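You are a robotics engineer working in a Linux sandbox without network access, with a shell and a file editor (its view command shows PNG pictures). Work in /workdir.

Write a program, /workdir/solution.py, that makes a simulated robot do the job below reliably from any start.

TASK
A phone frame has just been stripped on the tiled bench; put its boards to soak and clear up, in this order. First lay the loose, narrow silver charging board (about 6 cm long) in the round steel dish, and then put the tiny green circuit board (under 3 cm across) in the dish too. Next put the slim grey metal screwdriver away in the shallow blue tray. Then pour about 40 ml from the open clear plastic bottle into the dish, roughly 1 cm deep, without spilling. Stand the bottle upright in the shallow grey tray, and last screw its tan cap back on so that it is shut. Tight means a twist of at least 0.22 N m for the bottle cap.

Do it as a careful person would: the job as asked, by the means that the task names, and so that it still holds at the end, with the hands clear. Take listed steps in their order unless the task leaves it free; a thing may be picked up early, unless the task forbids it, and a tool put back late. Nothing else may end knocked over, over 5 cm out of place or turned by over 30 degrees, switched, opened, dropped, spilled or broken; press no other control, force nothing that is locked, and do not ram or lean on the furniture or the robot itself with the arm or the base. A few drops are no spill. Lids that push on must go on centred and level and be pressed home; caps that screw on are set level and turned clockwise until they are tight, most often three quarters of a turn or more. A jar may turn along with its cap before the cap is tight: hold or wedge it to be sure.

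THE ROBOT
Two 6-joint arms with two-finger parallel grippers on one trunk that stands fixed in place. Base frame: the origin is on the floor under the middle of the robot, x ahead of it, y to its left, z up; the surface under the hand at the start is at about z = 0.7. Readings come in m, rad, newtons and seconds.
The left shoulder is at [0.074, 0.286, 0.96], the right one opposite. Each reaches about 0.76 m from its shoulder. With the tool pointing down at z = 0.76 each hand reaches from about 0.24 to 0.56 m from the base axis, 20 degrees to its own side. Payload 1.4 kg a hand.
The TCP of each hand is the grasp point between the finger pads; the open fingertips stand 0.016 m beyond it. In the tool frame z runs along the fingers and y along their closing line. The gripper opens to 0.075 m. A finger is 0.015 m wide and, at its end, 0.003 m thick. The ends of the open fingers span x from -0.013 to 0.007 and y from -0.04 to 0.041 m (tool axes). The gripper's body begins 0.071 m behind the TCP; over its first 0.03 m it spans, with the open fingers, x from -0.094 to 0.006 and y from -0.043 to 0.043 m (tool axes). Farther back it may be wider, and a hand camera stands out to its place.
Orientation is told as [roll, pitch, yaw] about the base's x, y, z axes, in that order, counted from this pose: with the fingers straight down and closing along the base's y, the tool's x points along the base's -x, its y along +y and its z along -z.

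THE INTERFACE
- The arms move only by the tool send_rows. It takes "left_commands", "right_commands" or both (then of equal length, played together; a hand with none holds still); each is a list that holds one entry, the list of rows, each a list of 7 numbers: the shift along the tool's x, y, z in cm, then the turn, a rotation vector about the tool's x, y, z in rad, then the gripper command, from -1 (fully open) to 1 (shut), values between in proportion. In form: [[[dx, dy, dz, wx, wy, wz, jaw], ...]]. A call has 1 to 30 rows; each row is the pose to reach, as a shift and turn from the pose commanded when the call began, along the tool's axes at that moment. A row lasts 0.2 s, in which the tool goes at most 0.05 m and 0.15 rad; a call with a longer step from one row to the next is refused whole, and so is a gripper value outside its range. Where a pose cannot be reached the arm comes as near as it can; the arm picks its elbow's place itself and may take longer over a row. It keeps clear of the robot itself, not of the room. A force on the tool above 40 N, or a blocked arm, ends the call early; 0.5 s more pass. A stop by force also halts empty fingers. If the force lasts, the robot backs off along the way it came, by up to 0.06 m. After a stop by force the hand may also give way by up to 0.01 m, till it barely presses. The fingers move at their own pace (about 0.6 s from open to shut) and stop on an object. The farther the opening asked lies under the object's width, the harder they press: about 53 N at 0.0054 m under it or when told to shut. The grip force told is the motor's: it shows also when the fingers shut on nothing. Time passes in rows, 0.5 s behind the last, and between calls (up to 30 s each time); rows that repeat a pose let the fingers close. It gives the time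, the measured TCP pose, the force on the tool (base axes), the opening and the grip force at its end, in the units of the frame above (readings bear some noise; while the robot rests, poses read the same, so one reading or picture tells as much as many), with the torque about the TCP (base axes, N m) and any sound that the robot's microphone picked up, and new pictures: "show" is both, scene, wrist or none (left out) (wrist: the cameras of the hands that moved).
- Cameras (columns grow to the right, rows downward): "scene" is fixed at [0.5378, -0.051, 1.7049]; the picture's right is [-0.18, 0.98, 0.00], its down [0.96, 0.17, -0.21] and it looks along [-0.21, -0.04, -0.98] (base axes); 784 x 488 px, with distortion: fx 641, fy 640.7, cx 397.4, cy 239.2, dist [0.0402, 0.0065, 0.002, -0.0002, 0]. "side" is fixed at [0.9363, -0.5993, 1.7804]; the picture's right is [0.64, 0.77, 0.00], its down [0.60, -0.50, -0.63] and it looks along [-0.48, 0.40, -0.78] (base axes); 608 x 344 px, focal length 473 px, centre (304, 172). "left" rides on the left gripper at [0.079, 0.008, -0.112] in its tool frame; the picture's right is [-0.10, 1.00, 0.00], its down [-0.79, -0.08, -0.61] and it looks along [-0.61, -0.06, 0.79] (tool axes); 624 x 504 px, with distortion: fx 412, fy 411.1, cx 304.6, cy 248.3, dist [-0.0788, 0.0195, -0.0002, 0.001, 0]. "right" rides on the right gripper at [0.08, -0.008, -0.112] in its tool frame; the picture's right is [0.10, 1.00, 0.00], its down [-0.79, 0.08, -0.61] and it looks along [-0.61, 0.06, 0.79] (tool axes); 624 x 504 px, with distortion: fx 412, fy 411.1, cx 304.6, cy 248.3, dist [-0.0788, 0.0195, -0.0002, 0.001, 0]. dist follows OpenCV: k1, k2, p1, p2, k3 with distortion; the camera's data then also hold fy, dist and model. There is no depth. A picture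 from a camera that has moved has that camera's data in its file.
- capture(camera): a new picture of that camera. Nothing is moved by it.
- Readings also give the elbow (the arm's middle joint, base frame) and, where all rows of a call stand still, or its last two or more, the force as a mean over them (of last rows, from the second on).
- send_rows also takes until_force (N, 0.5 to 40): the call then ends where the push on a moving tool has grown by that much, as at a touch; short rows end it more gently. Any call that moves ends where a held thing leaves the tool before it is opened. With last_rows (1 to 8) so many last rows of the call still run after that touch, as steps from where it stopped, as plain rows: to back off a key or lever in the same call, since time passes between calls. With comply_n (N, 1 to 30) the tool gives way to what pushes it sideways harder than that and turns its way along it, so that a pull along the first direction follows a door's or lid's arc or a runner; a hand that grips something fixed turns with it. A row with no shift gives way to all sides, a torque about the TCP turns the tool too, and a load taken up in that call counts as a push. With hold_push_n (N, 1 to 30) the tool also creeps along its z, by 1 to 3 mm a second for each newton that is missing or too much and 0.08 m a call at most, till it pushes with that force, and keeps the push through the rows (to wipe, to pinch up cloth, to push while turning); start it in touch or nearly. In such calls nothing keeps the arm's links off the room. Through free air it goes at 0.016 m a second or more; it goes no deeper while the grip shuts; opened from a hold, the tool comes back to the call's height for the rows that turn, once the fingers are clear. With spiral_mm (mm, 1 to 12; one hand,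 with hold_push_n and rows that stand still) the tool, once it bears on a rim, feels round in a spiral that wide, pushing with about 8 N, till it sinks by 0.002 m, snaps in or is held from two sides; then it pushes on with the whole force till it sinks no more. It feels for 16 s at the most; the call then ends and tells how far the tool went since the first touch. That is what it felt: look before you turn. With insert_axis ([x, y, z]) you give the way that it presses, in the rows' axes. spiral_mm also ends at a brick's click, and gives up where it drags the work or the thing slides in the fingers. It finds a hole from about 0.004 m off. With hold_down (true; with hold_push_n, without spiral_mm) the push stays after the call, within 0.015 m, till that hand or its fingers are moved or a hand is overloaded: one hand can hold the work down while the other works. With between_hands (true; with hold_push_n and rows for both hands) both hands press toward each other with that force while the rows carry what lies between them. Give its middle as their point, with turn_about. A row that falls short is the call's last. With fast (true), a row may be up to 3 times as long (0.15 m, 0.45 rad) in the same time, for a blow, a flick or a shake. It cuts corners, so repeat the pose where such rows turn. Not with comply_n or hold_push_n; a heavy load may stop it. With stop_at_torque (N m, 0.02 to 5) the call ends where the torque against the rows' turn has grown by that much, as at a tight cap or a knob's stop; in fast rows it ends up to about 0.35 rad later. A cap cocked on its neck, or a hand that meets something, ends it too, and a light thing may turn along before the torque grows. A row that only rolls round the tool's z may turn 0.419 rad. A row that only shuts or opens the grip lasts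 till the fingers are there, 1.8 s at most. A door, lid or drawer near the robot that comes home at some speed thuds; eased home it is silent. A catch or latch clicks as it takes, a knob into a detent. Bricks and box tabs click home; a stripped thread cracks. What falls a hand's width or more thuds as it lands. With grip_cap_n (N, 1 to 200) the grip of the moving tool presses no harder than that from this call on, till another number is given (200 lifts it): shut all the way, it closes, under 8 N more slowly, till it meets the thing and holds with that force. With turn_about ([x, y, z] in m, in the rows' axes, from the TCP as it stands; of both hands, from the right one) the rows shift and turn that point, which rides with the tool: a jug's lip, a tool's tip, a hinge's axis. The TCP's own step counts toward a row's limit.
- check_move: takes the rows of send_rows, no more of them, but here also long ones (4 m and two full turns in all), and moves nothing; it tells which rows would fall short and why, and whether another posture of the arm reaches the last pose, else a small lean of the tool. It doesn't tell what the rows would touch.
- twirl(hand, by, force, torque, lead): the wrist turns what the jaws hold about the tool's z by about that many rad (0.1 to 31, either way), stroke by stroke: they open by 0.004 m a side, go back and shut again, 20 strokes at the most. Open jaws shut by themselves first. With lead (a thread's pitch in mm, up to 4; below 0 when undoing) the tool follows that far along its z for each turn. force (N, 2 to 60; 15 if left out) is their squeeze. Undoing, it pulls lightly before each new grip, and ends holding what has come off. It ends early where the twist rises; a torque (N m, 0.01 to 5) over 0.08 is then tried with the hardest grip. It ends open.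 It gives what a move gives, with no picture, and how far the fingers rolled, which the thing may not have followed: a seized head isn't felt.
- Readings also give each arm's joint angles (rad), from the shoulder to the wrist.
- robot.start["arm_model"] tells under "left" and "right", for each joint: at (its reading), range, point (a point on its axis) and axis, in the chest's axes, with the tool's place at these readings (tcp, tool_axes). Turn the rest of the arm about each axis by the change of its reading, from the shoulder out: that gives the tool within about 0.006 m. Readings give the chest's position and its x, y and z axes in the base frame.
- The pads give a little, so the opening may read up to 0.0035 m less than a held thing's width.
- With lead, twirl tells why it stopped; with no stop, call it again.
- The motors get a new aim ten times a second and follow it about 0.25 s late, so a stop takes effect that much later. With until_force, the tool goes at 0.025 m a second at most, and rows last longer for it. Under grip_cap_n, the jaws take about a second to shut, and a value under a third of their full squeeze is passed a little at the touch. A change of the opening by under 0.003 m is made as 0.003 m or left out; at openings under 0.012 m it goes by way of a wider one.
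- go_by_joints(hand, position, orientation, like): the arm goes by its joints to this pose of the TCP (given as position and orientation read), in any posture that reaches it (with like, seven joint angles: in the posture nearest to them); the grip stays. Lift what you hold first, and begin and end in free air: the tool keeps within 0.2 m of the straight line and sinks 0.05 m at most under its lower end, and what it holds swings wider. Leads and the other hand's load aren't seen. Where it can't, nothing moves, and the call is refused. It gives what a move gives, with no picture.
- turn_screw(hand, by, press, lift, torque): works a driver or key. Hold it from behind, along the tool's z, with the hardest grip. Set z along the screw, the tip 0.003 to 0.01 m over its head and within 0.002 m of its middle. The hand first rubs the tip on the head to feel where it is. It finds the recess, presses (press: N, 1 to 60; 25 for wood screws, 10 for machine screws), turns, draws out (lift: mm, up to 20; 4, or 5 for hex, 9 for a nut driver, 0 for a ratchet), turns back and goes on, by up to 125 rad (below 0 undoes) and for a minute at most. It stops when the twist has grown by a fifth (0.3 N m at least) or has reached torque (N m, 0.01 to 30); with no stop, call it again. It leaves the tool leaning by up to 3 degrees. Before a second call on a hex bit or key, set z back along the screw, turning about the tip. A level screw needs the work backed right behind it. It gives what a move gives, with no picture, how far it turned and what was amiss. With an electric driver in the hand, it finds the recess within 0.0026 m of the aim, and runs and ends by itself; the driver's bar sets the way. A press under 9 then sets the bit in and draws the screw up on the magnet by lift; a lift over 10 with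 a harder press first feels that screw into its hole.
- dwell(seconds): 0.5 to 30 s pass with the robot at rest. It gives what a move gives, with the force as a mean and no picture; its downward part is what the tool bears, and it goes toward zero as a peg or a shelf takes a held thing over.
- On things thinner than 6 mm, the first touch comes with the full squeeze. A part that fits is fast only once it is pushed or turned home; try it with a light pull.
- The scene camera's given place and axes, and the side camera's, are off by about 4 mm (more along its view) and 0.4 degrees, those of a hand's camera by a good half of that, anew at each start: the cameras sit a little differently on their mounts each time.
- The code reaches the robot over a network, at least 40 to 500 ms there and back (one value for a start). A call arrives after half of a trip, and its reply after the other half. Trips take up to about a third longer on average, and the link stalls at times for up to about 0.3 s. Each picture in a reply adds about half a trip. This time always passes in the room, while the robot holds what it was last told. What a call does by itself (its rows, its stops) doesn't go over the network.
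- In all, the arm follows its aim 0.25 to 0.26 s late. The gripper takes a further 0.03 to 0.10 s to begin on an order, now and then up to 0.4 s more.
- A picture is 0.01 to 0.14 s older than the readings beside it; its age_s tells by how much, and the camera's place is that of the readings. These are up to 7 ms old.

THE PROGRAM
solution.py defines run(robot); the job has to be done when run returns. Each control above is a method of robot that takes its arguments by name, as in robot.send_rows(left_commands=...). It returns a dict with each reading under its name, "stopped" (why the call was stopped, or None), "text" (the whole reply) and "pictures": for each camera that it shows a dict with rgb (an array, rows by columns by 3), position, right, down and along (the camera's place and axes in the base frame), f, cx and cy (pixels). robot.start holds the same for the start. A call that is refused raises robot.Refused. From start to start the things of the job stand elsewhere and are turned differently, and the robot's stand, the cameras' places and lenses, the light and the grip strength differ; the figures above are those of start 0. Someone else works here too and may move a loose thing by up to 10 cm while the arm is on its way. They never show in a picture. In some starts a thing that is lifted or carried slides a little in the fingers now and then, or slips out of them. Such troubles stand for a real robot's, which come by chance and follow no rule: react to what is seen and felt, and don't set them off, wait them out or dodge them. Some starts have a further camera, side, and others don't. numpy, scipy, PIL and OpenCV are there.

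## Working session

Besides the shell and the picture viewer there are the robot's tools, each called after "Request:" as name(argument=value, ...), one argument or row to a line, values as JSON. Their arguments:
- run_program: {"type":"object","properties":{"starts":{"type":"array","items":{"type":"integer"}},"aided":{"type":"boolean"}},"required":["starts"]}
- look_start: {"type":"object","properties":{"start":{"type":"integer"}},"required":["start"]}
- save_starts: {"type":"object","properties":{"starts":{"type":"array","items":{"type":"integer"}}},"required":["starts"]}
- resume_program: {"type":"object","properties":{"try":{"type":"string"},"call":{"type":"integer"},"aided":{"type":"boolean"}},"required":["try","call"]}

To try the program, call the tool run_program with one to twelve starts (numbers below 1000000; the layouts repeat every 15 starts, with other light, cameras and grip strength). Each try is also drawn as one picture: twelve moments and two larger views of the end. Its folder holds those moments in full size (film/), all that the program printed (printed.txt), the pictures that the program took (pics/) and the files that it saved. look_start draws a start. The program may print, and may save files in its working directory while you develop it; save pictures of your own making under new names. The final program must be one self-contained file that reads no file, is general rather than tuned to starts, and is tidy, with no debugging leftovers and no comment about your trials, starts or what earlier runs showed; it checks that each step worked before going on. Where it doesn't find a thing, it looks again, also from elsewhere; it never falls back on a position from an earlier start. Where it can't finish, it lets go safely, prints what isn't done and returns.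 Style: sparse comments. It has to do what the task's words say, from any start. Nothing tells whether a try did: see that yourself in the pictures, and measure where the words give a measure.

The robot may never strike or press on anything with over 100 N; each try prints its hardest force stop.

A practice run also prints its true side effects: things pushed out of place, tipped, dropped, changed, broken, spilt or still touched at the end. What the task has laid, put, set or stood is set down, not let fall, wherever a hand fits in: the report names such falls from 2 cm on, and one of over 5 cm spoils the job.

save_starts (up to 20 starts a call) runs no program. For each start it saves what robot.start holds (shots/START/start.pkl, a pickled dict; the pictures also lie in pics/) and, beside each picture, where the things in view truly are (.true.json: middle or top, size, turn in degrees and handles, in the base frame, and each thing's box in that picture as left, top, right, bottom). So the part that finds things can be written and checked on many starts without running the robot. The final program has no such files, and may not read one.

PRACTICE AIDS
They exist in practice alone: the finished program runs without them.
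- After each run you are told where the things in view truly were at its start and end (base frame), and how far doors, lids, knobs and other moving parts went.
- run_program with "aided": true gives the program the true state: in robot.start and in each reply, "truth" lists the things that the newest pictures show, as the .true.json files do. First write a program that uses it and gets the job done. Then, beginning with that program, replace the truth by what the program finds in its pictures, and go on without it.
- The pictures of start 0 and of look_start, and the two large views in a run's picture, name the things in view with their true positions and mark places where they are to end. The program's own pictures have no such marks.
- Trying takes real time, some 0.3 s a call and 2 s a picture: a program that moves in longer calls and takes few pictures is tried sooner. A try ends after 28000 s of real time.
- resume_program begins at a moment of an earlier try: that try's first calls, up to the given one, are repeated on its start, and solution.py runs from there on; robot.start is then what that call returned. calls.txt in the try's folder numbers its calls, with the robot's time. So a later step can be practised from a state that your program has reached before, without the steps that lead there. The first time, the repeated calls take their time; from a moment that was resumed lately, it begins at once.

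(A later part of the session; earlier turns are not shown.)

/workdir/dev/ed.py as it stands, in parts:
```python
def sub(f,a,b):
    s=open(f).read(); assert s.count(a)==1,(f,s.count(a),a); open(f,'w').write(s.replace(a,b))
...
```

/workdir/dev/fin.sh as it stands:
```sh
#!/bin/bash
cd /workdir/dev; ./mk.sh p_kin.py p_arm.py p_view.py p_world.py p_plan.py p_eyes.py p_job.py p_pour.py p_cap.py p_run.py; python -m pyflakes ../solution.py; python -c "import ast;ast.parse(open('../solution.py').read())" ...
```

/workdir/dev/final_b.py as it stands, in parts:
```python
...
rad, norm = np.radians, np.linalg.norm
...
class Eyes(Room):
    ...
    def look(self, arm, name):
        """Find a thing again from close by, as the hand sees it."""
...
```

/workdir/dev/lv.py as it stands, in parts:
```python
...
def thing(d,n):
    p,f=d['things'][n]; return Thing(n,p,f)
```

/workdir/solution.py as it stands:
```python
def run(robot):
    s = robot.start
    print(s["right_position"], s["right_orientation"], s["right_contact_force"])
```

```bash
cd /workdir/dev; cat p_job.py
```

```text
# Spots to pinch a thing at are x, y, heading in degrees, width and cost. The chip is too thin for a leaning hand,
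# and the fingers stop just under its width, since a harder pinch can shoot it away.
Grip = collections.namedtuple("Grip", "opening shut force leans spots")
LEANS = range(-32, 44, 4)
GRIPS = {"charger": Grip(0.034, 0, 25, LEANS, [(0, 0, 0, 0.016, 0)]),
         "chip": Grip(0.043, 0.0185, 200, [0], [(0.011, 0, angle, 0.0235, abs(angle + 7) / 20) for angle in (-13, -7, -1)]),
         "screwdriver": Grip(0.028, 0, 25, LEANS, [(-0.002, 0, 0, 0.008, 0)]),
         "cap": Grip(0.054, 0, 200, [0], [(0, 0, angle, 0.032, 0) for angle in range(0, 180, 20)])}
FLOORS = {"dish": 0.004, "blue tray": 0.002, "grey tray": 0.002}
CARRY = UP * 0.04


class Tidier(Eyes):
    """Carries small things to where they belong."""

    def places(self, arm, name, home):
        """Foot, yaw, tilt and cost of each way to lay the thing in its home."""
        box = self.things[home]
        spots = [np.linspace(-0.03, 0.03, 3) * (home != "dish")] * 2
        x, y, yaw, tilt = grid(*map(np.unique, spots), rad(np.arange(0, 360, 10)), rad(range(-30, 31, 10) if name == "chip" else [0]))
        lift = FLOORS[home] + 0.0015 + (name == "chip") * (0.005 + 0.014 * abs(tilt))
        return box.carry(np.c_[x, y, lift]), yaw, tilt, 10 * np.hypot(x, y) + 2 * tilt ** 2

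    def waysides(self, home):
        """Free spots between the arms, from which the one nearer to the home could take over."""
        x, y = grid(self.front + np.arange(0.05, 0.3, 0.02), np.arange(-0.2, 0.21, 0.02))
        feet = np.c_[x, y, 0 * x + BENCH]
        near, far = sorted((arm.base + UP * BENCH for arm in self.arms), key=lambda base: norm(base - self.things[home].foot))
        free = np.all([thing.distance(feet) > 0.04 for thing in self.things.values()], 0) & (norm(feet - far, axis=1) < 0.54)
        cost = np.where(free, 20 * abs(norm(feet - near, axis=1) - 0.36), np.inf)
        spot, yaw = grid(np.argsort(cost)[:40], rad(np.arange(0, 360, 20)))
        return feet[spot] + UP * 0.0015, yaw, 0 * yaw, cost[spot] + abs(np.sin(yaw - bearing(feet[spot] - near)))

    def choose_place(self, arm, hold, width, feet, yaw, tilt, cost):
        p, R = hold.tool(feet, turn_about(UP, yaw) @ turn_about(hold.axes[1], tilt))
        balls = np.vstack([hand_balls(round(width + 0.009, 3)), hold.balls])
        lift = CARRY / 2 if hold.name == "cap" else CARRY
        cost = cost + self.strain(arm, p, R, balls, [hold.name], [0, lift / 2, lift])
        cost = cost + 0.1 * norm(arm.reach(p, R)[0] - arm.q, axis=1)
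        return cost.min(), p[cost.argmin()], R[cost.argmin()]

    def choose_grip(self, thing, places):
        """The cost, arm, tool pose and width of the easiest pinch from which one of the places is in reach."""
        grip = GRIPS[thing.name]
        kind, half_turn, lean = grid(range(len(grip.spots)), [0, np.pi], rad(grip.leans))
        x, y, angle, width, extra = np.array(grip.spots, float)[kind].T
        R = tool_axes(thing.pose[2] + rad(angle) + half_turn, lean)
        p, best = thing.carry(np.c_[x, y, 0 * x]) - fingertips(R, lean), (np.inf,)
        # A fingertip that sinks beyond the bench's front catches on it.
        extra[p[:, 0] - abs(R[:, 0, 1]) * grip.opening / 2 < self.front + 0.005] = np.inf
        for arm, goals in zip(self.arms, places):
            cost = self.strain(arm, p, R, hand_balls(grip.opening), [thing.name]) + 4 * lean ** 2 + extra
            cost += 0.3 * norm(arm.reach(p + HOVER, R)[0] - arm.q, axis=1)
            for k in np.argsort(cost):
                if cost[k] < best[0]:
                    total = cost[k] + self.choose_place(arm, Hold(thing, p[k], R[k]), width[k], *goals)[0]
                    best = (total, arm, p[k], R[k], width[k]) if total < best[0] else best
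        return best

    def best_grip(self, thing, home):
        best = self.choose_grip(thing, [self.places(arm, thing.name, home) for arm in self.arms])
        if len(best) == 1:
            cost, *rest = self.choose_grip(thing, [self.waysides(home)] * 2)
            return cost + 5, *rest
        return best

    def drag(self, name, home):
        """Slide a thing that cannot be pinched where it lies to a better spot, under the closed fingertips."""
        thing, ways = self.things[name], []
        others = [other for other in self.things.values() if other is not thing]
        for shift in np.vstack([heading(rad(np.arange(0, 360, 30))) * length for length in (0.05, 0.1)]):
            swept = np.linspace(0, shift, 8)[:, None] + thing.carry(thing.shape.points)
            gaps = np.min([other.distance(swept) for other in others], (0, 2))
            if gaps.min() >= min(gaps[0], 0.005) and swept[-1, :, 0].min() > self.front + 0.02:
                cost = min(self.best_grip(thing.shifted(shift), home)[0], 20) + 60 * norm(shift)
                ways.append((cost + 20 * norm(thing.foot + shift - self.things[home].foot) - 20 * gaps[-1], shift))
        yaw, lean = grid(rad(np.arange(0, 360, 15)), rad(LEANS))
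        R = tool_axes(yaw, lean)
        p, costs = thing.foot + UP * thing.shape.top - fingertips(R, lean), [np.inf]
        for _, shift in sorted(ways, key=lambda way: way[0]):
            shifts = [0, HOVER, shift / 2, shift, shift + HOVER]
            costs = [self.strain(arm, p, R, hand_balls(0), [name], shifts) + lean ** 2 for arm in self.arms]
            if np.isfinite(costs).any():
                break
        side, k = divmod(cheapest(np.ravel(costs), f"no hand can get at the {name}"), len(p))
        arm, p, R = self.arms[side], p[k], R[k]
        arm.jaw = -0.2
        self.go(arm, p + HOVER, R)
        p = p - thing.foot + self.look(arm, name).foot
        arm.grip(0, grip_cap_n=15)
        arm.land(p, R, 3)
        p[2] = arm.pose()[0][2]
        arm.line(p + shift, R, step=0.004, push=3)
        arm.line(p + shift + HOVER, R, step=0.006)

    def pick(self, name, home):
        """The arm that has picked the thing up; None if it had to be dragged first."""
        grip = GRIPS[name]
        for looks in range(5):
            _, *best = self.best_grip(self.things[name], home)
            if not best or name == "chip" and self.misses[name] > 2:
                self.misses[name] = 0
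                return self.drag(name, home)
            arm, p, R, width = best
            if looks and arm.is_near(p + HOVER, R):
                break
            arm.jaw = 1 - 2 * grip.opening / FULL_OPENING
            self.go(arm, p + HOVER, R)
            self.look(arm, name)
        else:
            raise Trouble(f"the {name} does not hold still")
        arm.land(p, R, 3)
        arm.grip(grip.shut, rows=5, grip_cap_n=grip.force)
        if abs(arm.width - width) > 0.0035 or arm.value("grasp_force") < 6:
            self.doubts += [self.things[name]] * (name != "chip")
            self.misses[name] += 1
            raise Trouble(f"the {name} is not between the fingers")
        arm.hold = Hold(self.things.pop(name), p, R)
        self.lifted.add(name)
        self.misses[name] = 0
        self.released.discard(name)
        arm.line(p + CARRY, R, step=0.006)
        return arm

    def fetch(self, name, home):
        """The arm that holds the thing and reaches its home; None if it has only been brought nearer."""
        arm = self.holder()
        if not arm:
            self.find(name)
            arm = self.pick(name, home)
        if not arm or np.isfinite(self.choose_place(arm, arm.hold, arm.width, *self.places(arm, name, home))[0]):
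            return arm
        cost, p, R = self.choose_place(arm, arm.hold, arm.width, *self.waysides(home))
        cheapest(cost, f"there is no place in reach for the {name}")
        self.go(arm, p + CARRY, R)
        self.set_down(arm, p, R)

    def put(self, arm, home):
        for looks in range(5):
            cost, p, R = self.choose_place(arm, arm.hold, arm.width, *self.places(arm, arm.hold.name, home))
            cheapest(cost, f"the {home} is out of reach")
            if looks and arm.is_near(p + CARRY, R):
                return self.set_down(arm, p, R)
            self.go(arm, p + CARRY, R)
            self.look(arm, home)
        raise Trouble(f"the {home} does not hold still")

    def set_down(self, arm, p, R):
        arm.settle(p + UP * 0.032, R, 0.0015, 3)
        arm.line(p, R, step=0.005)
        arm.grip(max(arm.width + 0.012, 0.019))
        arm.hold = None
        arm.line(p + HOVER, R, step=0.008)

    def holder(self):
        return next((arm for arm in self.arms if arm.hold), None)

    def recover(self):
        """After a mishap: let empty fingers open, and draw back from the bench and the bottle."""
        self.claims, busy = {}, [arm for arm in self.arms if arm not in self.parked]
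        for arm in busy:
            if not arm.holds:
                arm.hold = None
                with contextlib.suppress(Trouble):
                    arm.grip(min(arm.width + 0.012, FULL_OPENING), grip_cap_n=200)
        for arm in busy:
            back = CARRY if arm.hold else -0.045 * arm.pose()[1][:, 2]
            for shift in (back, back, CARRY, [0.02, 0, 0], CARRY):
                (p, R), bottle = arm.pose(), self.things.get("bottle")
                if p[2] < BENCH + 0.045 or bottle and bottle.distance(p) < 0.035:
                    with contextlib.suppress(Trouble):
                        arm.line(p + shift, R, step=0.008)

    def put_back(self):
        """Set down what is held where it was taken."""
        if arm := self.holder():
            p, R = arm.hold.tool(*arm.hold.taken)
            self.go(arm, p + UP * 0.015, R)
            arm.line(p, R, step=0.003)
            self.things[arm.hold.name], arm.hold = arm.hold.thing, None
            self.recover()

    def persist(self, step, *arguments, tries=20):
        """Repeat a step till it reports success."""
        for _ in range(tries):
            try:
                if step(*arguments):
                    return
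            except (Trouble, LookupError, ValueError) as trouble:
                print(f"Trying again: {trouble}.")
                self.recover()
        raise Trouble("it would not work after several tries")

    def stow(self, name, home):
        """One try at getting the thing into its home; tells whether it is seen to lie there."""
        if not self.holder():
            self.need(home)
            if name not in self.lifted:
                self.before = self.interior(home)
            elif self.lies_in(name, home):
                self.finished.add(name)
                self.things.pop(name, None)
                return True
        if arm := self.fetch(name, home):
            self.put(arm, home)
            self.released.add(name)

    def lies_in(self, name, home):
        """Two of three signs will do: it was let go there, something new shows there, it shows nowhere else."""
        change = self.interior(home) - self.before
        change = cv2.GaussianBlur(norm(change - np.median(change, (0, 1)), axis=2), (0, 0), 1.5)
        shows = (change > 0.12).sum() * 1e-6 > 0.25 * cv2.contourArea(np.float32(SHAPES[name].outline))
        return sum([name in self.released, shows, name not in self.things]) >= 2

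    def interior(self, home):
        """The floor of a dish or tray in the last overhead picture, in cells of a millimetre."""
        box = self.things[home]
        half = box.shape.outline.max(0) - 0.01
        x, y = np.meshgrid(*(np.arange(-size, size, 0.001) for size in half))
        cells = self.latest.sample(self.latest.project(box.carry(np.dstack([x, y, 0 * x + 0.005]))))
        return cells * (bool(box.shape.period) | (np.hypot(x, y) < half[0]))[..., None]


def fingertips(R, lean):
    """The way from the TCP to where the leaning fingertips touch the bench."""
    return R[..., 0] * np.clip(0.02 * lean, -0.004, 0.004)[:, None] + R[..., 2] * 0.016
```

```bash
cd /workdir/dev; cat p_eyes.py; cat p_run.py; cat ed.py
```

```text
LANDMARKS = ("blue tray", "grey tray", "phone", "dish")


class Eyes(Room):
    """Finds the things, and learns from them how the arms truly stand."""

    def __init__(self, robot):
        super().__init__(robot)
        self.scene = self.latest = self.before = None
        self.lifted, self.released, self.finished, self.doubts = set(), set(), set(), []
        self.misses = collections.Counter()

    def shoot(self, arm):
        return HandView(self.robot.capture(camera=arm.hand)["pictures"][arm.hand], arm)

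    def overhead(self):
        view = View(self.robot.capture(camera="scene")["pictures"]["scene"])
        view.noise[:] = self.scene.noise if self.scene else 0
        view.place()
        for arm in self.arms:
            view.hide(*bulk(arm, arm.q, balls_of(arm)))
        return view

    def detect(self, view, name, old=None, least=-0.3):
        """The thing at its best fit in the view, favouring its old place; None if nothing fits."""
        low, high = old.pose[:2] + [[-0.13], [0.13]] if old and view.arm else AREA
        larger = [self.things[other] for other in itertools.takewhile(name.__ne__, SHAPES) if other in self.things]
        scores, poses = view.scores(name, low, high, view.without(larger), self.front)
        if old:
            scores += 0.4 * np.exp(-(norm(poses[:, :2] - old.pose[:2], axis=1) / 0.03) ** 2)
        if name in GRIPS:
            scores[np.min([norm(poses[:, :2] - arm.base[:2], axis=1) for arm in self.arms], 0) > 0.58] = -9
        for doubted in self.doubts:
            scores -= 0.7 * (doubted.name == name and not view.arm) * (norm(poses[:, :2] - doubted.pose[:2], axis=1) < 0.025)
        return Thing(name, poses[scores.argmax()]) if scores.max() > least else None

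    def survey(self):
        """Clear the overhead camera's sight and bring all things' places up to date."""
        self.park(self.arms)
        view = self.latest = self.overhead()
        if not self.scene:
            self.front = view.bench_front()
        for name in SHAPES:
            if name in self.finished or any(arm.hold and arm.hold.name == name for arm in self.arms):
                continue
            old = self.things.pop(name, None)
            if new := self.detect(view, name, old):
                if name in LANDMARKS:
                    refine([view], new, (4, 3, 2))
                self.things[name] = old if old and norm(new.foot - old.foot) < 0.004 else new

    def find(self, name):
        """Search with the free hands' cameras, from high up, for what the overhead one does not show."""
        x, y = grid(*(np.arange(low, high, 0.025) for low, high in AREA.T))
        unseen = np.c_[x, y, 0 * x + BENCH][x > self.front]
        for arm in [arm for arm in self.arms for _ in range(8) if not arm.hold]:
            if name in self.things or not len(unseen):
                break
            p, R, seen = self.lookouts(arm, unseen, 0.28)
            counts = seen.sum(1) * (p[:, 2] > BENCH + 0.18)
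            if counts.max(initial=0) > 8:
                self.go(arm, p[counts.argmax()], R[counts.argmax()])
                view = self.shoot(arm)
                if found := self.detect(view, name, least=0.1):
                    self.things[name] = found
                view.free = cv2.erode(view.free, np.ones((61, 61)))
                unseen = unseen[~(seen[counts.argmax()] & view.shows(view.project(unseen)))]
        if name not in self.things:
            raise Trouble(f"the {name} is not to be seen")

    def need(self, *names):
        self.survey()
        for name in names:
            self.find(name)

    def calibrate(self):
        """Picture the large things from very different postures and fit each arm's faults to them."""
        self.scene = None
        self.survey()
        self.scene, marks = self.latest, [self.things[name] for name in LANDMARKS if name in self.things]
        if len(marks) < 2:
            raise Trouble("too few things are in sight to check the arms against")
        points, views = np.vstack([mark.carry(mark.shape.points) for mark in marks]), [self.scene]
        match_things(self.scene, marks, 2.5)
        for arm in self.arms:
            self.berth, own, first = 0.04, [], HandView(self.robot.start["pictures"][arm.hand], arm)
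            self.park([self.other(arm)])
            for count in range(12):
                p, R, seen = self.lookouts(arm, points, 0.3 if len(own) < 3 else 0.18)
                q = arm.reach(p, R)[0]
                novelty = np.min([norm((q - view.q) * [1.5, 1.5, 1.5, 1, 1, 0.6], axis=1) for view in own] or [1], 0)
                k = (novelty * np.minimum(seen.sum(1), 110 if own else 400)).argmax()
                self.go(arm, p[k], R[k])
                view = self.shoot(arm)
                fit_mount(arm, [view, first, *own])
                if self.register(view, marks, rad(3 if own else 8)):
                    own.append(view)
                    for slack in (10, 0.1):
                        view.spread = view.spread * slack
                        adjust(views + own, marks, self.arms, scale=1 if slack > 1 else 0.5)
                self.berth = 0.04 if len(own) < 3 else 0.02
                if len(own) == 8:
                    break
            if len(own) < 5:
                raise Trouble(f"the {arm.hand} hand's camera does not agree with the overhead one")
            views += own
            for _ in range(2):
                for view in views:
                    match_things(view, marks, 2.5)
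                adjust(views, marks, self.arms)
        self.berth, self.front = 0.015, self.scene.bench_front()
        return True

    @staticmethod
    def register(view, marks, span):
        aim_roughly(view, marks, span)
        spread, view.spread = view.spread, np.repeat([0.015, 0.06], 3)
        for reach in (12, 8, 5, 3):
            match_things(view, marks, reach)
            adjust([view], [], scale=reach / 5)
        view.spread, (count, share) = spread, agreement(view)
        return count > 40 and share > 0.5

    def look(self, arm, name):
        """Find a thing again from close by, as the hand sees it."""
        view, old = self.shoot(arm), self.things.pop(name)
        new = self.detect(view, name, old)
        if not new:
            self.doubts.append(old)
            raise Trouble(f"the {name} is not where it was seen")
        refine([view], new, (6, 4, 2.5))
        self.things[name] = new
        return new


def run(robot):
    job = Capper(robot)
    steps = [("finding the things", job.calibrate),
             ("laying the charging board in the dish", job.stow, "charger", "dish"),
             ("putting the small board in the dish", job.stow, "chip", "dish"),
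             ("putting the screwdriver in the blue tray", job.stow, "screwdriver", "blue tray"),
             ("pouring 40 ml into the dish", job.pour),
             ("standing the bottle in the grey tray", job.stand),
             ("screwing the cap on", job.close),
             ("tightening the cap", job.tighten)]
    try:
        while steps:
            job.persist(*steps[0][1:])
            steps.pop(0)
    except Trouble as trouble:
        print(f"Stopping: {trouble}. Not done: {'; '.join(step[0] for step in steps)}.")
        with contextlib.suppress(Trouble):
            job.put_back()
    with contextlib.suppress(Trouble):
        job.park(job.arms)
def sub(f,a,b):
    s=open(f).read(); assert s.count(a)==1,(f,s.count(a),a); open(f,'w').write(s.replace(a,b))
def between(f,a,b,new):
    s=open(f).read(); i=s.index(a); j=s.index(b,i) if b else len(s); open(f,'w').write(s[:i]+new+s[j:])
```

```bash
cd /workdir/dev; python - <<'E'
from ed import sub
sub('p_job.py',"""        p = p - thing.foot + self.look(arm, name).foot
""","""        moved = self.look(arm, name).foot - thing.foot
        if norm(moved) > 0.012:
            return
        p = p + moved
""")
E
./fin.sh; cp ../solution.py final_c.py; diff final_b.py final_c.py
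```

```text
 1725 11050 90114 ../solution.py
41a1ed8be2037d3228b892b6316248c8  ../solution.py
1142c1142,1145
<         p = p - thing.foot + self.look(arm, name).foot
---
>         moved = self.look(arm, name).foot - thing.foot
>         if norm(moved) > 0.012:
>             return
>         p = p + moved
python3.13: No module named pyflakes
```

Request:
run_program(
  starts=[1053,1054,1055,1056,1057,1058,1059],
)

```text
start 1053: the program ran to its end; ended at 680 s after 281 calls; force stops 0; side effects: none; picture: runs/074_start1053/film.png
truly, at the start (base frame, m): charging board middle [0.374, 0.064, 0.702], turned -70.0 degrees; dish top [0.479, 0.01, 0.704], turned -144.0 degrees; small circuit board middle [0.272, 0.097, 0.701], turned 152.0 degrees; steel alcohol dish middle [0.479, 0.01, 0.716], turned -144.0 degrees; grey precision screwdriver middle [0.275, 0.33, 0.704], turned -80.0 degrees; board tray top [0.52, 0.19, 0.702], turned -90.0 degrees; alcohol bottle middle [0.591, -0.24, 0.778], turned 148.0 degrees; scrap tray top [0.34, -0.18, 0.702], turned 108.0 degrees; grey scrap tray middle [0.34, -0.18, 0.712], turned 108.0 degrees; bottle cap middle [0.34, -0.01, 0.711], turned -90.0 degrees; blue board tray middle [0.52, 0.19, 0.712], turned -90.0 degrees; foil tape strip middle [0.584, -0.012, 0.702], turned -90.0 degrees; foil tape tail middle [0.604, -0.012, 0.702], turned to -0.2 degrees (shut 0.0, open 100.0); stripped phone frame middle [0.6, -0.05, 0.703], turned -90.0 degrees; foil tape tail middle [0.62, -0.012, 0.702], turned to 0.2 degrees (shut 0.0, open 100.0); empty red can middle [0.566, 0.404, 0.768], turned -132.0 degrees
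truly, at the end (base frame, m): charging board middle [0.478, 0.01, 0.706], turned -29.0 degrees; dish top [0.479, 0.01, 0.704], turned -144.0 degrees; small circuit board middle [0.476, 0.013, 0.708], turned 54.0 degrees; steel alcohol dish middle [0.479, 0.01, 0.716], turned -144.0 degrees; grey precision screwdriver middle [0.516, 0.193, 0.706], turned -110.0 degrees; board tray top [0.52, 0.19, 0.702], turned -90.0 degrees; alcohol bottle middle [0.32, -0.179, 0.78], turned -165.0 degrees; scrap tray top [0.34, -0.18, 0.702], turned 108.0 degrees; bottle cap middle [0.32, -0.179, 0.85], turned 56.0 degrees; grey scrap tray middle [0.34, -0.18, 0.712], turned 108.0 degrees; empty red can middle [0.566, 0.404, 0.768], turned -132.0 degrees
truly, parts that move: foil tape tail turns from 0 (shut) to 100 (open) degrees: -0.2 at the start, -0.2 to -0.2 on the way, -0.2 at the end; foil tape tail turns from 0 (shut) to 100 (open) degrees: 0.2 at the start, 0.2 to 0.2 on the way, 0.2 at the end; near board catch slides from 0 (shut) to 1 (open) mm: -0 at the start, -0 to -0 on the way, -0 at the end; far board catch slides from 0 (shut) to 1 (open) mm: -0 at the start, -0 to -0 on the way, -0 at the end; curved tweezers arm turns from 0 (shut) to 4 (open) degrees: -0 at the start, -0 to -0 on the way, -0 at the end; foil tape tail turns from 0 (shut) to 100 (open) degrees: -0.2 at the start, -0.2 to -0.2 on the way, -0.2 at the end
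Poured about 39 ml.

start 1054: the program ran to its end; ended at 683 s after 289 calls; force stops 0; side effects: none; picture: runs/074_start1054/film.png
truly, at the start (base frame, m): charging board middle [0.351, 0.145, 0.702], turned 121.0 degrees; dish top [0.449, 0.091, 0.704], turned 64.0 degrees; small circuit board middle [0.324, 0.197, 0.701], turned 99.0 degrees; steel alcohol dish middle [0.449, 0.091, 0.716], turned 64.0 degrees; grey precision screwdriver middle [0.38, 0.282, 0.704], turned 151.0 degrees; board tray top [0.52, 0.29, 0.702], turned -90.0 degrees; alcohol bottle middle [0.587, -0.184, 0.778], turned 6.0 degrees; scrap tray top [0.382, -0.128, 0.702], turned 18.0 degrees; grey scrap tray middle [0.382, -0.128, 0.712], turned 18.0 degrees; bottle cap middle [0.34, 0.09, 0.711], turned -90.0 degrees; blue board tray middle [0.52, 0.29, 0.712], turned -90.0 degrees; stripped phone frame middle [0.6, 0.05, 0.703], turned -90.0 degrees; foil tape strip middle [0.584, 0.088, 0.702], turned -90.0 degrees; foil tape tail middle [0.604, 0.088, 0.702], turned to -0.2 degrees (shut 0.0, open 100.0); foil tape tail middle [0.62, 0.088, 0.702], turned to 0.2 degrees (shut 0.0, open 100.0)
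truly, at the end (base frame, m): charging board middle [0.451, 0.091, 0.706], turned 141.0 degrees; dish top [0.449, 0.091, 0.704], turned 64.0 degrees; small circuit board middle [0.444, 0.085, 0.708], turned 68.0 degrees; steel alcohol dish middle [0.449, 0.091, 0.716], turned 64.0 degrees; grey precision screwdriver middle [0.515, 0.294, 0.706], turned 111.0 degrees; board tray top [0.518, 0.289, 0.702], turned -90.0 degrees; alcohol bottle middle [0.369, -0.136, 0.78], turned 48.0 degrees; scrap tray top [0.382, -0.128, 0.702], turned 17.0 degrees; bottle cap middle [0.369, -0.136, 0.85], turned -20.0 degrees; sponge middle [0.43, -0.658, 0.716]; empty red can middle [0.566, 0.504, 0.768], turned -132.0 degrees; blue phone cover middle [0.325, -0.745, 0.711], turned 0.0 degrees; blue donor phone middle [0.325, -0.745, 0.706], turned 0.0 degrees; blue board tray middle [0.518, 0.289, 0.712], turned -90.0 degrees; grey scrap tray middle [0.382, -0.128, 0.712], turned 17.0 degrees; donor phone screen middle [0.325, -0.745, 0.701], slid to 0.0001 (shut 0.0, open 0.001)
truly, parts that move: foil tape tail turns from 0 (shut) to 100 (open) degrees: -0.2 at the start, -0.2 to -0.2 on the way, -0.2 at the end; foil tape tail turns from 0 (shut) to 100 (open) degrees: 0.2 at the start, 0.2 to 0.2 on the way, 0.2 at the end; far board catch slides from 0 (shut) to 1 (open) mm: -0 at the start, -0 to -0 on the way, -0 at the end; near board catch slides from 0 (shut) to 1 (open) mm: -0 at the start, -0 to -0 on the way, -0 at the end; foil tape tail turns from 0 (shut) to 100 (open) degrees: -0.2 at the start, -0.2 to -0.2 on the way, -0.2 at the end; donor phone screen slides from 0 (shut) to 1 (open) mm: 0.1 at the start, 0.1 to 0.1 on the way, 0.1 at the end
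Poured about 39 ml.

start 1055: the program ran to its end; ended at 930 s after 385 calls; force stops 0; side effects: none; picture: runs/074_start1055/film.png
truly, at the start (base frame, m): charging board middle [0.41, 0.084, 0.702], turned -163.0 degrees; dish top [0.435, -0.01, 0.704], turned 87.0 degrees; small circuit board middle [0.259, 0.103, 0.701], turned 40.0 degrees; steel alcohol dish middle [0.435, -0.01, 0.716], turned 87.0 degrees; grey precision screwdriver middle [0.362, 0.28, 0.704], turned -155.0 degrees; board tray top [0.52, 0.19, 0.702], turned -90.0 degrees; alcohol bottle middle [0.628, -0.363, 0.778], turned 97.0 degrees; scrap tray top [0.355, -0.263, 0.702], turned 58.0 degrees; grey scrap tray middle [0.355, -0.263, 0.712], turned 58.0 degrees; bottle cap middle [0.34, -0.01, 0.711], turned -90.0 degrees; blue board tray middle [0.52, 0.19, 0.712], turned -90.0 degrees; stripped phone frame middle [0.6, -0.05, 0.703], turned -90.0 degrees; foil tape strip middle [0.584, -0.012, 0.702], turned -90.0 degrees; foil tape tail middle [0.604, -0.012, 0.702], turned to -0.2 degrees (shut 0.0, open 100.0); foil tape tail middle [0.62, -0.012, 0.702], turned to 0.2 degrees (shut 0.0, open 100.0); empty red can middle [0.566, 0.404, 0.768], turned -132.0 degrees
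truly, at the end (base frame, m): charging board middle [0.432, -0.009, 0.706], turned 170.0 degrees; dish top [0.432, -0.01, 0.704], turned 87.0 degrees; small circuit board middle [0.431, -0.009, 0.708], turned 41.0 degrees; steel alcohol dish middle [0.432, -0.01, 0.716], turned 87.0 degrees; grey precision screwdriver middle [0.516, 0.187, 0.706], turned -110.0 degrees; board tray top [0.52, 0.19, 0.702], turned -90.0 degrees; alcohol bottle middle [0.342, -0.255, 0.78], turned 165.0 degrees; scrap tray top [0.355, -0.263, 0.702], turned 58.0 degrees; bottle cap middle [0.342, -0.255, 0.85], turned -6.0 degrees; grey scrap tray middle [0.355, -0.263, 0.712], turned 58.0 degrees; empty red can middle [0.566, 0.404, 0.768], turned -132.0 degrees
truly, parts that move: foil tape tail turns from 0 (shut) to 100 (open) degrees: -0.2 at the start, -0.2 to -0.2 on the way, -0.2 at the end; foil tape tail turns from 0 (shut) to 100 (open) degrees: 0.2 at the start, 0.2 to 0.2 on the way, 0.2 at the end; near board catch slides from 0 (shut) to 1 (open) mm: -0 at the start, -0 to -0 on the way, -0 at the end; far board catch slides from 0 (shut) to 1 (open) mm: -0 at the start, -0 to -0 on the way, -0 at the end; curved tweezers arm turns from 0 (shut) to 4 (open) degrees: -0 at the start, -0 to -0 on the way, -0 at the end; foil tape tail turns from 0 (shut) to 100 (open) degrees: -0.2 at the start, -0.2 to -0.2 on the way, -0.2 at the end
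Trying again: the chip is not between the fingers.
Trying again: the chip is not between the fingers.
Trying again: the right arm was stopped: stopped in row 3 (right hand): the held thing left the tool; the commanded pose is now the measured one.
Poured about 41 ml.

start 1056: the program ran to its end; ended at 733 s after 284 calls; force stops 0; side effects: none; picture: runs/074_start1056/film.png
truly, at the start (base frame, m): charging board middle [0.335, 0.094, 0.702], turned 16.0 degrees; dish top [0.518, -0.009, 0.704], turned -79.0 degrees; small circuit board middle [0.369, 0.186, 0.701], turned 161.0 degrees; steel alcohol dish middle [0.518, -0.009, 0.716], turned -79.0 degrees; grey precision screwdriver middle [0.342, 0.378, 0.704], turned 119.0 degrees; board tray top [0.57, 0.24, 0.702], turned -90.0 degrees; alcohol bottle middle [0.67, -0.278, 0.778], turned -24.0 degrees; scrap tray top [0.429, -0.212, 0.702], turned -58.0 degrees; bottle cap middle [0.39, 0.04, 0.711], turned -90.0 degrees; grey scrap tray middle [0.429, -0.212, 0.712], turned -58.0 degrees; blue board tray middle [0.57, 0.24, 0.712], turned -90.0 degrees; foil tape strip middle [0.634, 0.038, 0.702], turned -90.0 degrees
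truly, at the end (base frame, m): charging board middle [0.514, -0.062, 0.706], turned 40.0 degrees; dish top [0.514, -0.061, 0.704], turned -78.0 degrees; small circuit board middle [0.518, -0.063, 0.708], turned 151.0 degrees; steel alcohol dish middle [0.514, -0.061, 0.716], turned -78.0 degrees; grey precision screwdriver middle [0.566, 0.239, 0.706], turned 70.0 degrees; board tray top [0.57, 0.24, 0.702], turned -90.0 degrees; alcohol bottle middle [0.406, -0.223, 0.78], turned 5.0 degrees; scrap tray top [0.429, -0.212, 0.702], turned -58.0 degrees; bottle cap middle [0.406, -0.223, 0.85], turned -20.0 degrees; grey scrap tray middle [0.429, -0.212, 0.712], turned -58.0 degrees; empty red can middle [0.616, 0.454, 0.768], turned -132.0 degrees
truly, parts that move: foil tape tail turns from 0 (shut) to 100 (open) degrees: -0.2 at the start, -0.2 to -0.2 on the way, -0.2 at the end; foil tape tail turns from 0 (shut) to 100 (open) degrees: 0.2 at the start, 0.2 to 0.2 on the way, 0.2 at the end; foil tape tail turns from 0 (shut) to 100 (open) degrees: -0.2 at the start, -0.2 to -0.2 on the way, -0.2 at the end; near board catch slides from 0 (shut) to 1 (open) mm: -0 at the start, -0 to -0 on the way, -0 at the end; far board catch slides from 0 (shut) to 1 (open) mm: -0 at the start, -0 to -0 on the way, -0 at the end
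Poured about 38 ml.

start 1057: the program ran to its end; ended at 919 s after 319 calls; force stops 0; side effects: none; picture: runs/074_start1057/film.png
truly, at the start (base frame, m): charging board middle [0.254, 0.147, 0.702], turned 23.0 degrees; dish top [0.436, -0.008, 0.704], turned 161.0 degrees; small circuit board middle [0.376, 0.206, 0.701], turned -143.0 degrees; steel alcohol dish middle [0.436, -0.008, 0.716], turned 161.0 degrees; grey precision screwdriver middle [0.227, 0.285, 0.704], turned -103.0 degrees; board tray top [0.47, 0.24, 0.702], turned -90.0 degrees; alcohol bottle middle [0.534, -0.159, 0.778], turned -119.0 degrees; scrap tray top [0.256, -0.158, 0.702], turned 76.0 degrees; bottle cap middle [0.29, 0.04, 0.711], turned -90.0 degrees; grey scrap tray middle [0.256, -0.158, 0.712], turned 76.0 degrees; blue board tray middle [0.47, 0.24, 0.712], turned -90.0 degrees; foil tape strip middle [0.534, 0.038, 0.702], turned -90.0 degrees; stripped phone frame middle [0.55, 0.0, 0.703], turned -90.0 degrees; foil tape tail middle [0.554, 0.038, 0.702], turned to -0.2 degrees (shut 0.0, open 100.0); foil tape tail middle [0.57, 0.038, 0.702], turned to 0.2 degrees (shut 0.0, open 100.0); empty red can middle [0.516, 0.454, 0.768], turned -132.0 degrees
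truly, at the end (base frame, m): charging board middle [0.436, -0.008, 0.706], turned -40.0 degrees; dish top [0.436, -0.008, 0.704], turned 161.0 degrees; small circuit board middle [0.432, -0.011, 0.708], turned -133.0 degrees; steel alcohol dish middle [0.436, -0.008, 0.716], turned 161.0 degrees; grey precision screwdriver middle [0.473, 0.24, 0.706], turned -110.0 degrees; board tray top [0.47, 0.24, 0.702], turned -90.0 degrees; alcohol bottle middle [0.239, -0.155, 0.78], turned 147.0 degrees; scrap tray top [0.256, -0.158, 0.702], turned 76.0 degrees; bottle cap middle [0.239, -0.155, 0.85], turned 26.0 degrees; empty red can middle [0.516, 0.454, 0.768], turned -132.0 degrees; grey scrap tray middle [0.256, -0.158, 0.712], turned 76.0 degrees; blue board tray middle [0.47, 0.24, 0.712], turned -90.0 degrees; sponge middle [0.38, -0.708, 0.716]; narrow charger lead tip middle [0.543, -0.443, 0.703], turned 179.0 degrees; yellow power strip middle [0.554, -0.576, 0.726], turned -104.0 degrees
truly, parts that move: foil tape tail turns from 0 (shut) to 100 (open) degrees: -0.2 at the start, -0.2 to -0.2 on the way, -0.2 at the end; foil tape tail turns from 0 (shut) to 100 (open) degrees: 0.2 at the start, 0.2 to 0.2 on the way, 0.2 at the end; near board catch slides from 0 (shut) to 1 (open) mm: -0 at the start, -0 to -0 on the way, -0 at the end; far board catch slides from 0 (shut) to 1 (open) mm: -0 at the start, -0 to -0 on the way, -0 at the end; curved tweezers arm turns from 0 (shut) to 4 (open) degrees: -0 at the start, -0 to -0 on the way, -0 at the end; foil tape tail turns from 0 (shut) to 100 (open) degrees: -0.2 at the start, -0.2 to -0.2 on the way, -0.2 at the end
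Poured about 40 ml.

start 1058: the program ran to its end; ended at 774 s after 313 calls; force stops 0; side effects: none; picture: runs/074_start1058/film.png
truly, at the start (base frame, m): charging board middle [0.252, 0.194, 0.702], turned 3.0 degrees; dish top [0.49, 0.074, 0.704], turned 12.0 degrees; small circuit board middle [0.325, 0.334, 0.701], turned 169.0 degrees; steel alcohol dish middle [0.49, 0.074, 0.716], turned 12.0 degrees; grey precision screwdriver middle [0.388, 0.196, 0.704], turned 140.0 degrees; board tray top [0.52, 0.24, 0.702], turned -90.0 degrees; alcohol bottle middle [0.604, -0.235, 0.778], turned 60.0 degrees; scrap tray top [0.352, -0.109, 0.702], turned -23.0 degrees; bottle cap middle [0.34, 0.04, 0.711], turned -90.0 degrees; grey scrap tray middle [0.352, -0.109, 0.712], turned -23.0 degrees; blue board tray middle [0.52, 0.24, 0.712], turned -90.0 degrees; foil tape strip middle [0.584, 0.038, 0.702], turned -90.0 degrees; foil tape tail middle [0.604, 0.038, 0.702], turned to -0.2 degrees (shut 0.0, open 100.0); stripped phone frame middle [0.6, 0.0, 0.703], turned -90.0 degrees; foil tape tail middle [0.62, 0.038, 0.702], turned to 0.2 degrees (shut 0.0, open 100.0); empty red can middle [0.566, 0.454, 0.768], turned -132.0 degrees
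truly, at the end (base frame, m): charging board middle [0.49, 0.075, 0.706], turned -21.0 degrees; dish top [0.49, 0.074, 0.704], turned 12.0 degrees; small circuit board middle [0.489, 0.073, 0.708], turned 88.0 degrees; steel alcohol dish middle [0.49, 0.074, 0.716], turned 12.0 degrees; grey precision screwdriver middle [0.516, 0.245, 0.706], turned 110.0 degrees; board tray top [0.521, 0.241, 0.702], turned -90.0 degrees; alcohol bottle middle [0.334, -0.12, 0.78], turned 116.0 degrees; scrap tray top [0.352, -0.109, 0.702], turned -23.0 degrees; bottle cap middle [0.334, -0.12, 0.85], turned 4.0 degrees; empty red can middle [0.566, 0.454, 0.768], turned -132.0 degrees; grey scrap tray middle [0.352, -0.109, 0.712], turned -23.0 degrees; sponge middle [0.43, -0.708, 0.716]; blue board tray middle [0.521, 0.241, 0.712], turned -90.0 degrees
truly, parts that move: foil tape tail turns from 0 (shut) to 100 (open) degrees: -0.2 at the start, -0.2 to -0.2 on the way, -0.2 at the end; foil tape tail turns from 0 (shut) to 100 (open) degrees: 0.2 at the start, 0.2 to 0.2 on the way, 0.2 at the end; near board catch slides from 0 (shut) to 1 (open) mm: -0 at the start, -0 to -0 on the way, -0 at the end; far board catch slides from 0 (shut) to 1 (open) mm: -0 at the start, -0 to -0 on the way, -0 at the end; foil tape tail turns from 0 (shut) to 100 (open) degrees: -0.2 at the start, -0.2 to -0.2 on the way, -0.2 at the end; curved tweezers arm turns from 0 (shut) to 4 (open) degrees: -0 at the start, -0 to -0 on the way, -0 at the end
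Poured about 39 ml.

start 1059: the program ran to its end; ended at 734 s after 283 calls; force stops 0; side effects: none; picture: runs/074_start1059/film.png
truly, at the start (base frame, m): charging board middle [0.343, 0.098, 0.702], turned -170.0 degrees; dish top [0.452, -0.013, 0.704], turned -92.0 degrees; small circuit board middle [0.331, 0.276, 0.701], turned -65.0 degrees; steel alcohol dish middle [0.452, -0.013, 0.716], turned -92.0 degrees; grey precision screwdriver middle [0.409, 0.135, 0.704], turned 124.0 degrees; board tray top [0.52, 0.19, 0.702], turned -90.0 degrees; alcohol bottle middle [0.537, -0.345, 0.778], turned -128.0 degrees; scrap tray top [0.379, -0.233, 0.702], turned -109.0 degrees; bottle cap middle [0.34, -0.01, 0.711], turned -90.0 degrees; grey scrap tray middle [0.379, -0.233, 0.712], turned -109.0 degrees; blue board tray middle [0.52, 0.19, 0.712], turned -90.0 degrees; foil tape strip middle [0.584, -0.012, 0.702], turned -90.0 degrees; foil tape tail middle [0.604, -0.012, 0.702], turned to -0.2 degrees (shut 0.0, open 100.0); stripped phone frame middle [0.6, -0.05, 0.703], turned -90.0 degrees; foil tape tail middle [0.62, -0.012, 0.702], turned to 0.2 degrees (shut 0.0, open 100.0); empty red can middle [0.566, 0.404, 0.768], turned -132.0 degrees
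truly, at the end (base frame, m): charging board middle [0.452, -0.009, 0.706], turned 140.0 degrees; dish top [0.452, -0.013, 0.704], turned -92.0 degrees; small circuit board middle [0.444, -0.01, 0.707], turned -63.0 degrees; steel alcohol dish middle [0.452, -0.013, 0.716], turned -92.0 degrees; grey precision screwdriver middle [0.52, 0.191, 0.706], turned 110.0 degrees; board tray top [0.52, 0.19, 0.702], turned -90.0 degrees; alcohol bottle middle [0.367, -0.229, 0.78], turned -85.0 degrees; scrap tray top [0.379, -0.233, 0.702], turned -109.0 degrees; bottle cap middle [0.367, -0.229, 0.85], turned 16.0 degrees; grey scrap tray middle [0.379, -0.233, 0.712], turned -109.0 degrees; empty red can middle [0.566, 0.404, 0.768], turned -132.0 degrees
truly, parts that move: foil tape tail turns from 0 (shut) to 100 (open) degrees: -0.2 at the start, -0.2 to -0.2 on the way, -0.2 at the end; foil tape tail turns from 0 (shut) to 100 (open) degrees: 0.2 at the start, 0.2 to 0.2 on the way, 0.2 at the end; near board catch slides from 0 (shut) to 1 (open) mm: -0 at the start, -0 to -0 on the way, -0 at the end; far board catch slides from 0 (shut) to 1 (open) mm: -0 at the start, -0 to -0 on the way, -0 at the end; foil tape tail turns from 0 (shut) to 100 (open) degrees: -0.2 at the start, -0.2 to -0.2 on the way, -0.2 at the end; curved tweezers arm turns from 0 (shut) to 4 (open) degrees: -0 at the start, -0 to -0 on the way, -0 at the end
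Poured about 40 ml.
```

```bash
cd /workdir/dev; cat pw.py; cat pv.py; python pw.py 074; ls ../runs/074_start1056 ../runs/074_start1056/pics | head -120; head -120 ../runs/074_start1056/calls.txt | cut -c1-140
```

```text
import sys,glob,cv2,numpy as np,os,json
ims=[]
for d in sorted(glob.glob('/workdir/runs/%s*'%sys.argv[1])):
    F=[f for f in sorted(glob.glob(d+'/pics/*.png'))[4:] if 'scene' not in f]; J=[json.load(open(f[:-3]+'json')) for f in F]
    P=np.array([j['position'] for j in J]); A=np.array([j['along'] for j in J])
    near=(np.linalg.norm(P[:,None]-P,axis=2)<.004); k=np.argmax(near.sum(1)*(np.array([len(set(np.round(P[n,0],4))) for n in near])>0)*(A[:,2]>-.95)*np.array([P[n].std(0).sum()<.0012 for n in near]))
    groups=sorted({tuple(np.flatnonzero(n)) for n in near},key=len)[::-1]
    g=groups[0]; row=[]
    for i in (g[0],g[-1]):
        im=cv2.imread(F[i]); c=(312,150); im=cv2.rotate(im[c[1]-105:c[1]+105,c[0]-130:c[0]+130],cv2.ROTATE_180); cv2.putText(im,d[-4:]+' '+os.path.basename(F[i])[:5],(5,16),0,.5,(0,255,255),1); row.append(im)
    ims.append(np.hstack(row))
while len(ims)%3: ims.append(ims[0]*0)
cv2.imwrite('/tmp/a.png',np.vstack([np.hstack(ims[i:i+3]) for i in range(0,len(ims),3)]))
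import sys,glob,cv2,numpy as np
d=glob.glob('/workdir/runs/%s*'%sys.argv[1])[0]; ims=[]
for a in sys.argv[2:]:
    for f in sorted(glob.glob(d+'/pics/%s*.png'%a))[:1]:
        im=cv2.imread(f); im=cv2.resize(im,(520,int(520*im.shape[0]/im.shape[1]))); c=np.zeros((420,520,3),np.uint8); c[:im.shape[0]]=im[:420]; cv2.putText(c,f.split('/')[-1],(5,20),0,.6,(0,255,255),2); ims.append(c)
while len(ims)%3: ims.append(ims[0]*0)
cv2.imwrite('/tmp/a.png',np.vstack([np.hstack(ims[i:i+3]) for i in range(0,len(ims),3)]))
../runs/074_start1056:
calls.txt
film
film.png
pics
printed.txt
solution.py

../runs/074_start1056/pics:
000_left.json
000_left.png
000_right.json
000_right.png
000_scene.json
000_scene.png
000_side.json
000_side.png
004_scene.json
004_scene.png
007_left.json
007_left.png
010_left.json
010_left.png
013_left.json
013_left.png
016_left.json
016_left.png
019_left.json
019_left.png
021_left.json
021_left.png
024_left.json
024_left.png
028_left.json
028_left.png
032_right.json
032_right.png
035_right.json
035_right.png
037_right.json
037_right.png
040_right.json
040_right.png
043_right.json
043_right.png
046_right.json
046_right.png
048_right.json
048_right.png
051_right.json
051_right.png
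053_scene.json
053_scene.png
056_right.json
056_right.png
064_right.json
064_right.png
074_scene.json
074_scene.png
075_scene.json
075_scene.png
078_left.json
078_left.png
088_left.json
088_left.png
097_scene.json
097_scene.png
098_scene.json
098_scene.png
100_left.json
100_left.png
110_left.json
110_left.png
119_scene.json
119_scene.png
120_scene.json
120_scene.png
123_right.json
123_right.png
126_right.json
126_right.png
137_right.json
137_right.png
141_right.json
141_right.png
143_right.json
143_right.png
145_left.json
145_left.png
148_left.json
148_left.png
149_right.json
149_right.png
155_left.json
155_left.png
156_right.json
156_right.png
162_left.json
162_left.png
163_right.json
163_right.png
169_left.json
169_left.png
170_right.json
170_right.png
175_left.json
175_left.png
176_right.json
176_right.png
182_left.json
182_left.png
183_right.json
183_right.png
189_left.json
189_left.png
190_right.json
190_right.png
195_left.json
195_left.png
196_right.json
1 3.3 s send_rows
2 6.6 s send_rows
3 6.8 s capture
4 23.0 s send_rows
5 23.2 s capture
6 28.2 s send_rows
7 28.4 s capture
8 34.3 s send_rows
9 34.5 s capture
10 41.3 s send_rows
11 41.5 s capture
12 47.4 s send_rows
13 47.6 s capture
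14 50.7 s send_rows
15 50.9 s capture
16 55.8 s send_rows
17 56.0 s capture
18 62.9 s send_rows
19 64.4 s send_rows
20 64.6 s capture
21 70.8 s send_rows
22 74.8 s send_rows
23 75.0 s capture
24 80.2 s send_rows
25 80.4 s capture
26 84.9 s send_rows
27 85.1 s capture
28 88.8 s send_rows
29 89.0 s capture
30 95.7 s send_rows
31 95.9 s capture
32 102.7 s send_rows
33 102.9 s capture
34 106.2 s send_rows
35 106.4 s capture
36 112.7 s send_rows
37 113.0 s capture
38 117.0 s send_rows
39 117.2 s capture
40 132.8 s send_rows
41 133.0 s capture
42 135.2 s send_rows
43 137.1 s send_rows
44 138.9 s send_rows
45 141.8 s send_rows
46 144.1 s send_rows
47 148.2 s send_rows
48 148.4 s capture
49 149.9 s send_rows
50 151.0 s send_rows
51 152.1 s send_rows
52 154.2 s send_rows
53 155.8 s send_rows
54 158.1 s send_rows
55 163.6 s send_rows
56 163.8 s capture
57 175.0 s capture
58 188.8 s send_rows
59 189.0 s capture
60 191.4 s send_rows
61 192.5 s send_rows
62 193.7 s send_rows
63 195.6 s send_rows
64 197.3 s send_rows
65 199.3 s send_rows
66 201.6 s send_rows
67 206.0 s send_rows
68 206.2 s capture
69 207.4 s send_rows
70 208.6 s send_rows
71 209.7 s send_rows
72 212.0 s send_rows
73 214.0 s send_rows
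74 216.3 s send_rows
75 222.0 s send_rows
76 222.2 s capture
77 231.7 s capture
78 243.1 s send_rows
79 243.3 s capture
80 246.2 s send_rows
81 247.4 s send_rows
82 249.3 s send_rows
83 251.0 s send_rows
84 253.9 s send_rows
85 256.3 s send_rows
86 260.6 s send_rows
87 260.8 s capture
88 262.4 s send_rows
89 263.5 s send_rows
90 264.6 s send_rows
91 267.0 s send_rows
92 268.7 s send_rows
93 271.1 s send_rows
94 276.0 s send_rows
95 276.2 s capture
96 284.0 s capture
97 292.2 s send_rows
98 293.3 s send_rows
99 293.5 s capture
100 295.4 s send_rows
101 296.8 s send_rows
102 297.0 s capture
103 298.4 s send_rows
104 299.5 s send_rows
105 300.6 s send_rows
106 301.8 s send_rows
107 302.9 s send_rows
108 306.0 s send_rows
109 307.7 s send_rows
110 309.5 s send_rows
111 311.6 s send_rows
112 311.8 s capture
113 319.2 s send_rows
114 321.1 s send_rows
115 321.3 s capture
116 323.6 s send_rows
117 323.8 s capture
118 328.9 s send_rows
119 329.1 s capture
120 329.4 s check_move
```

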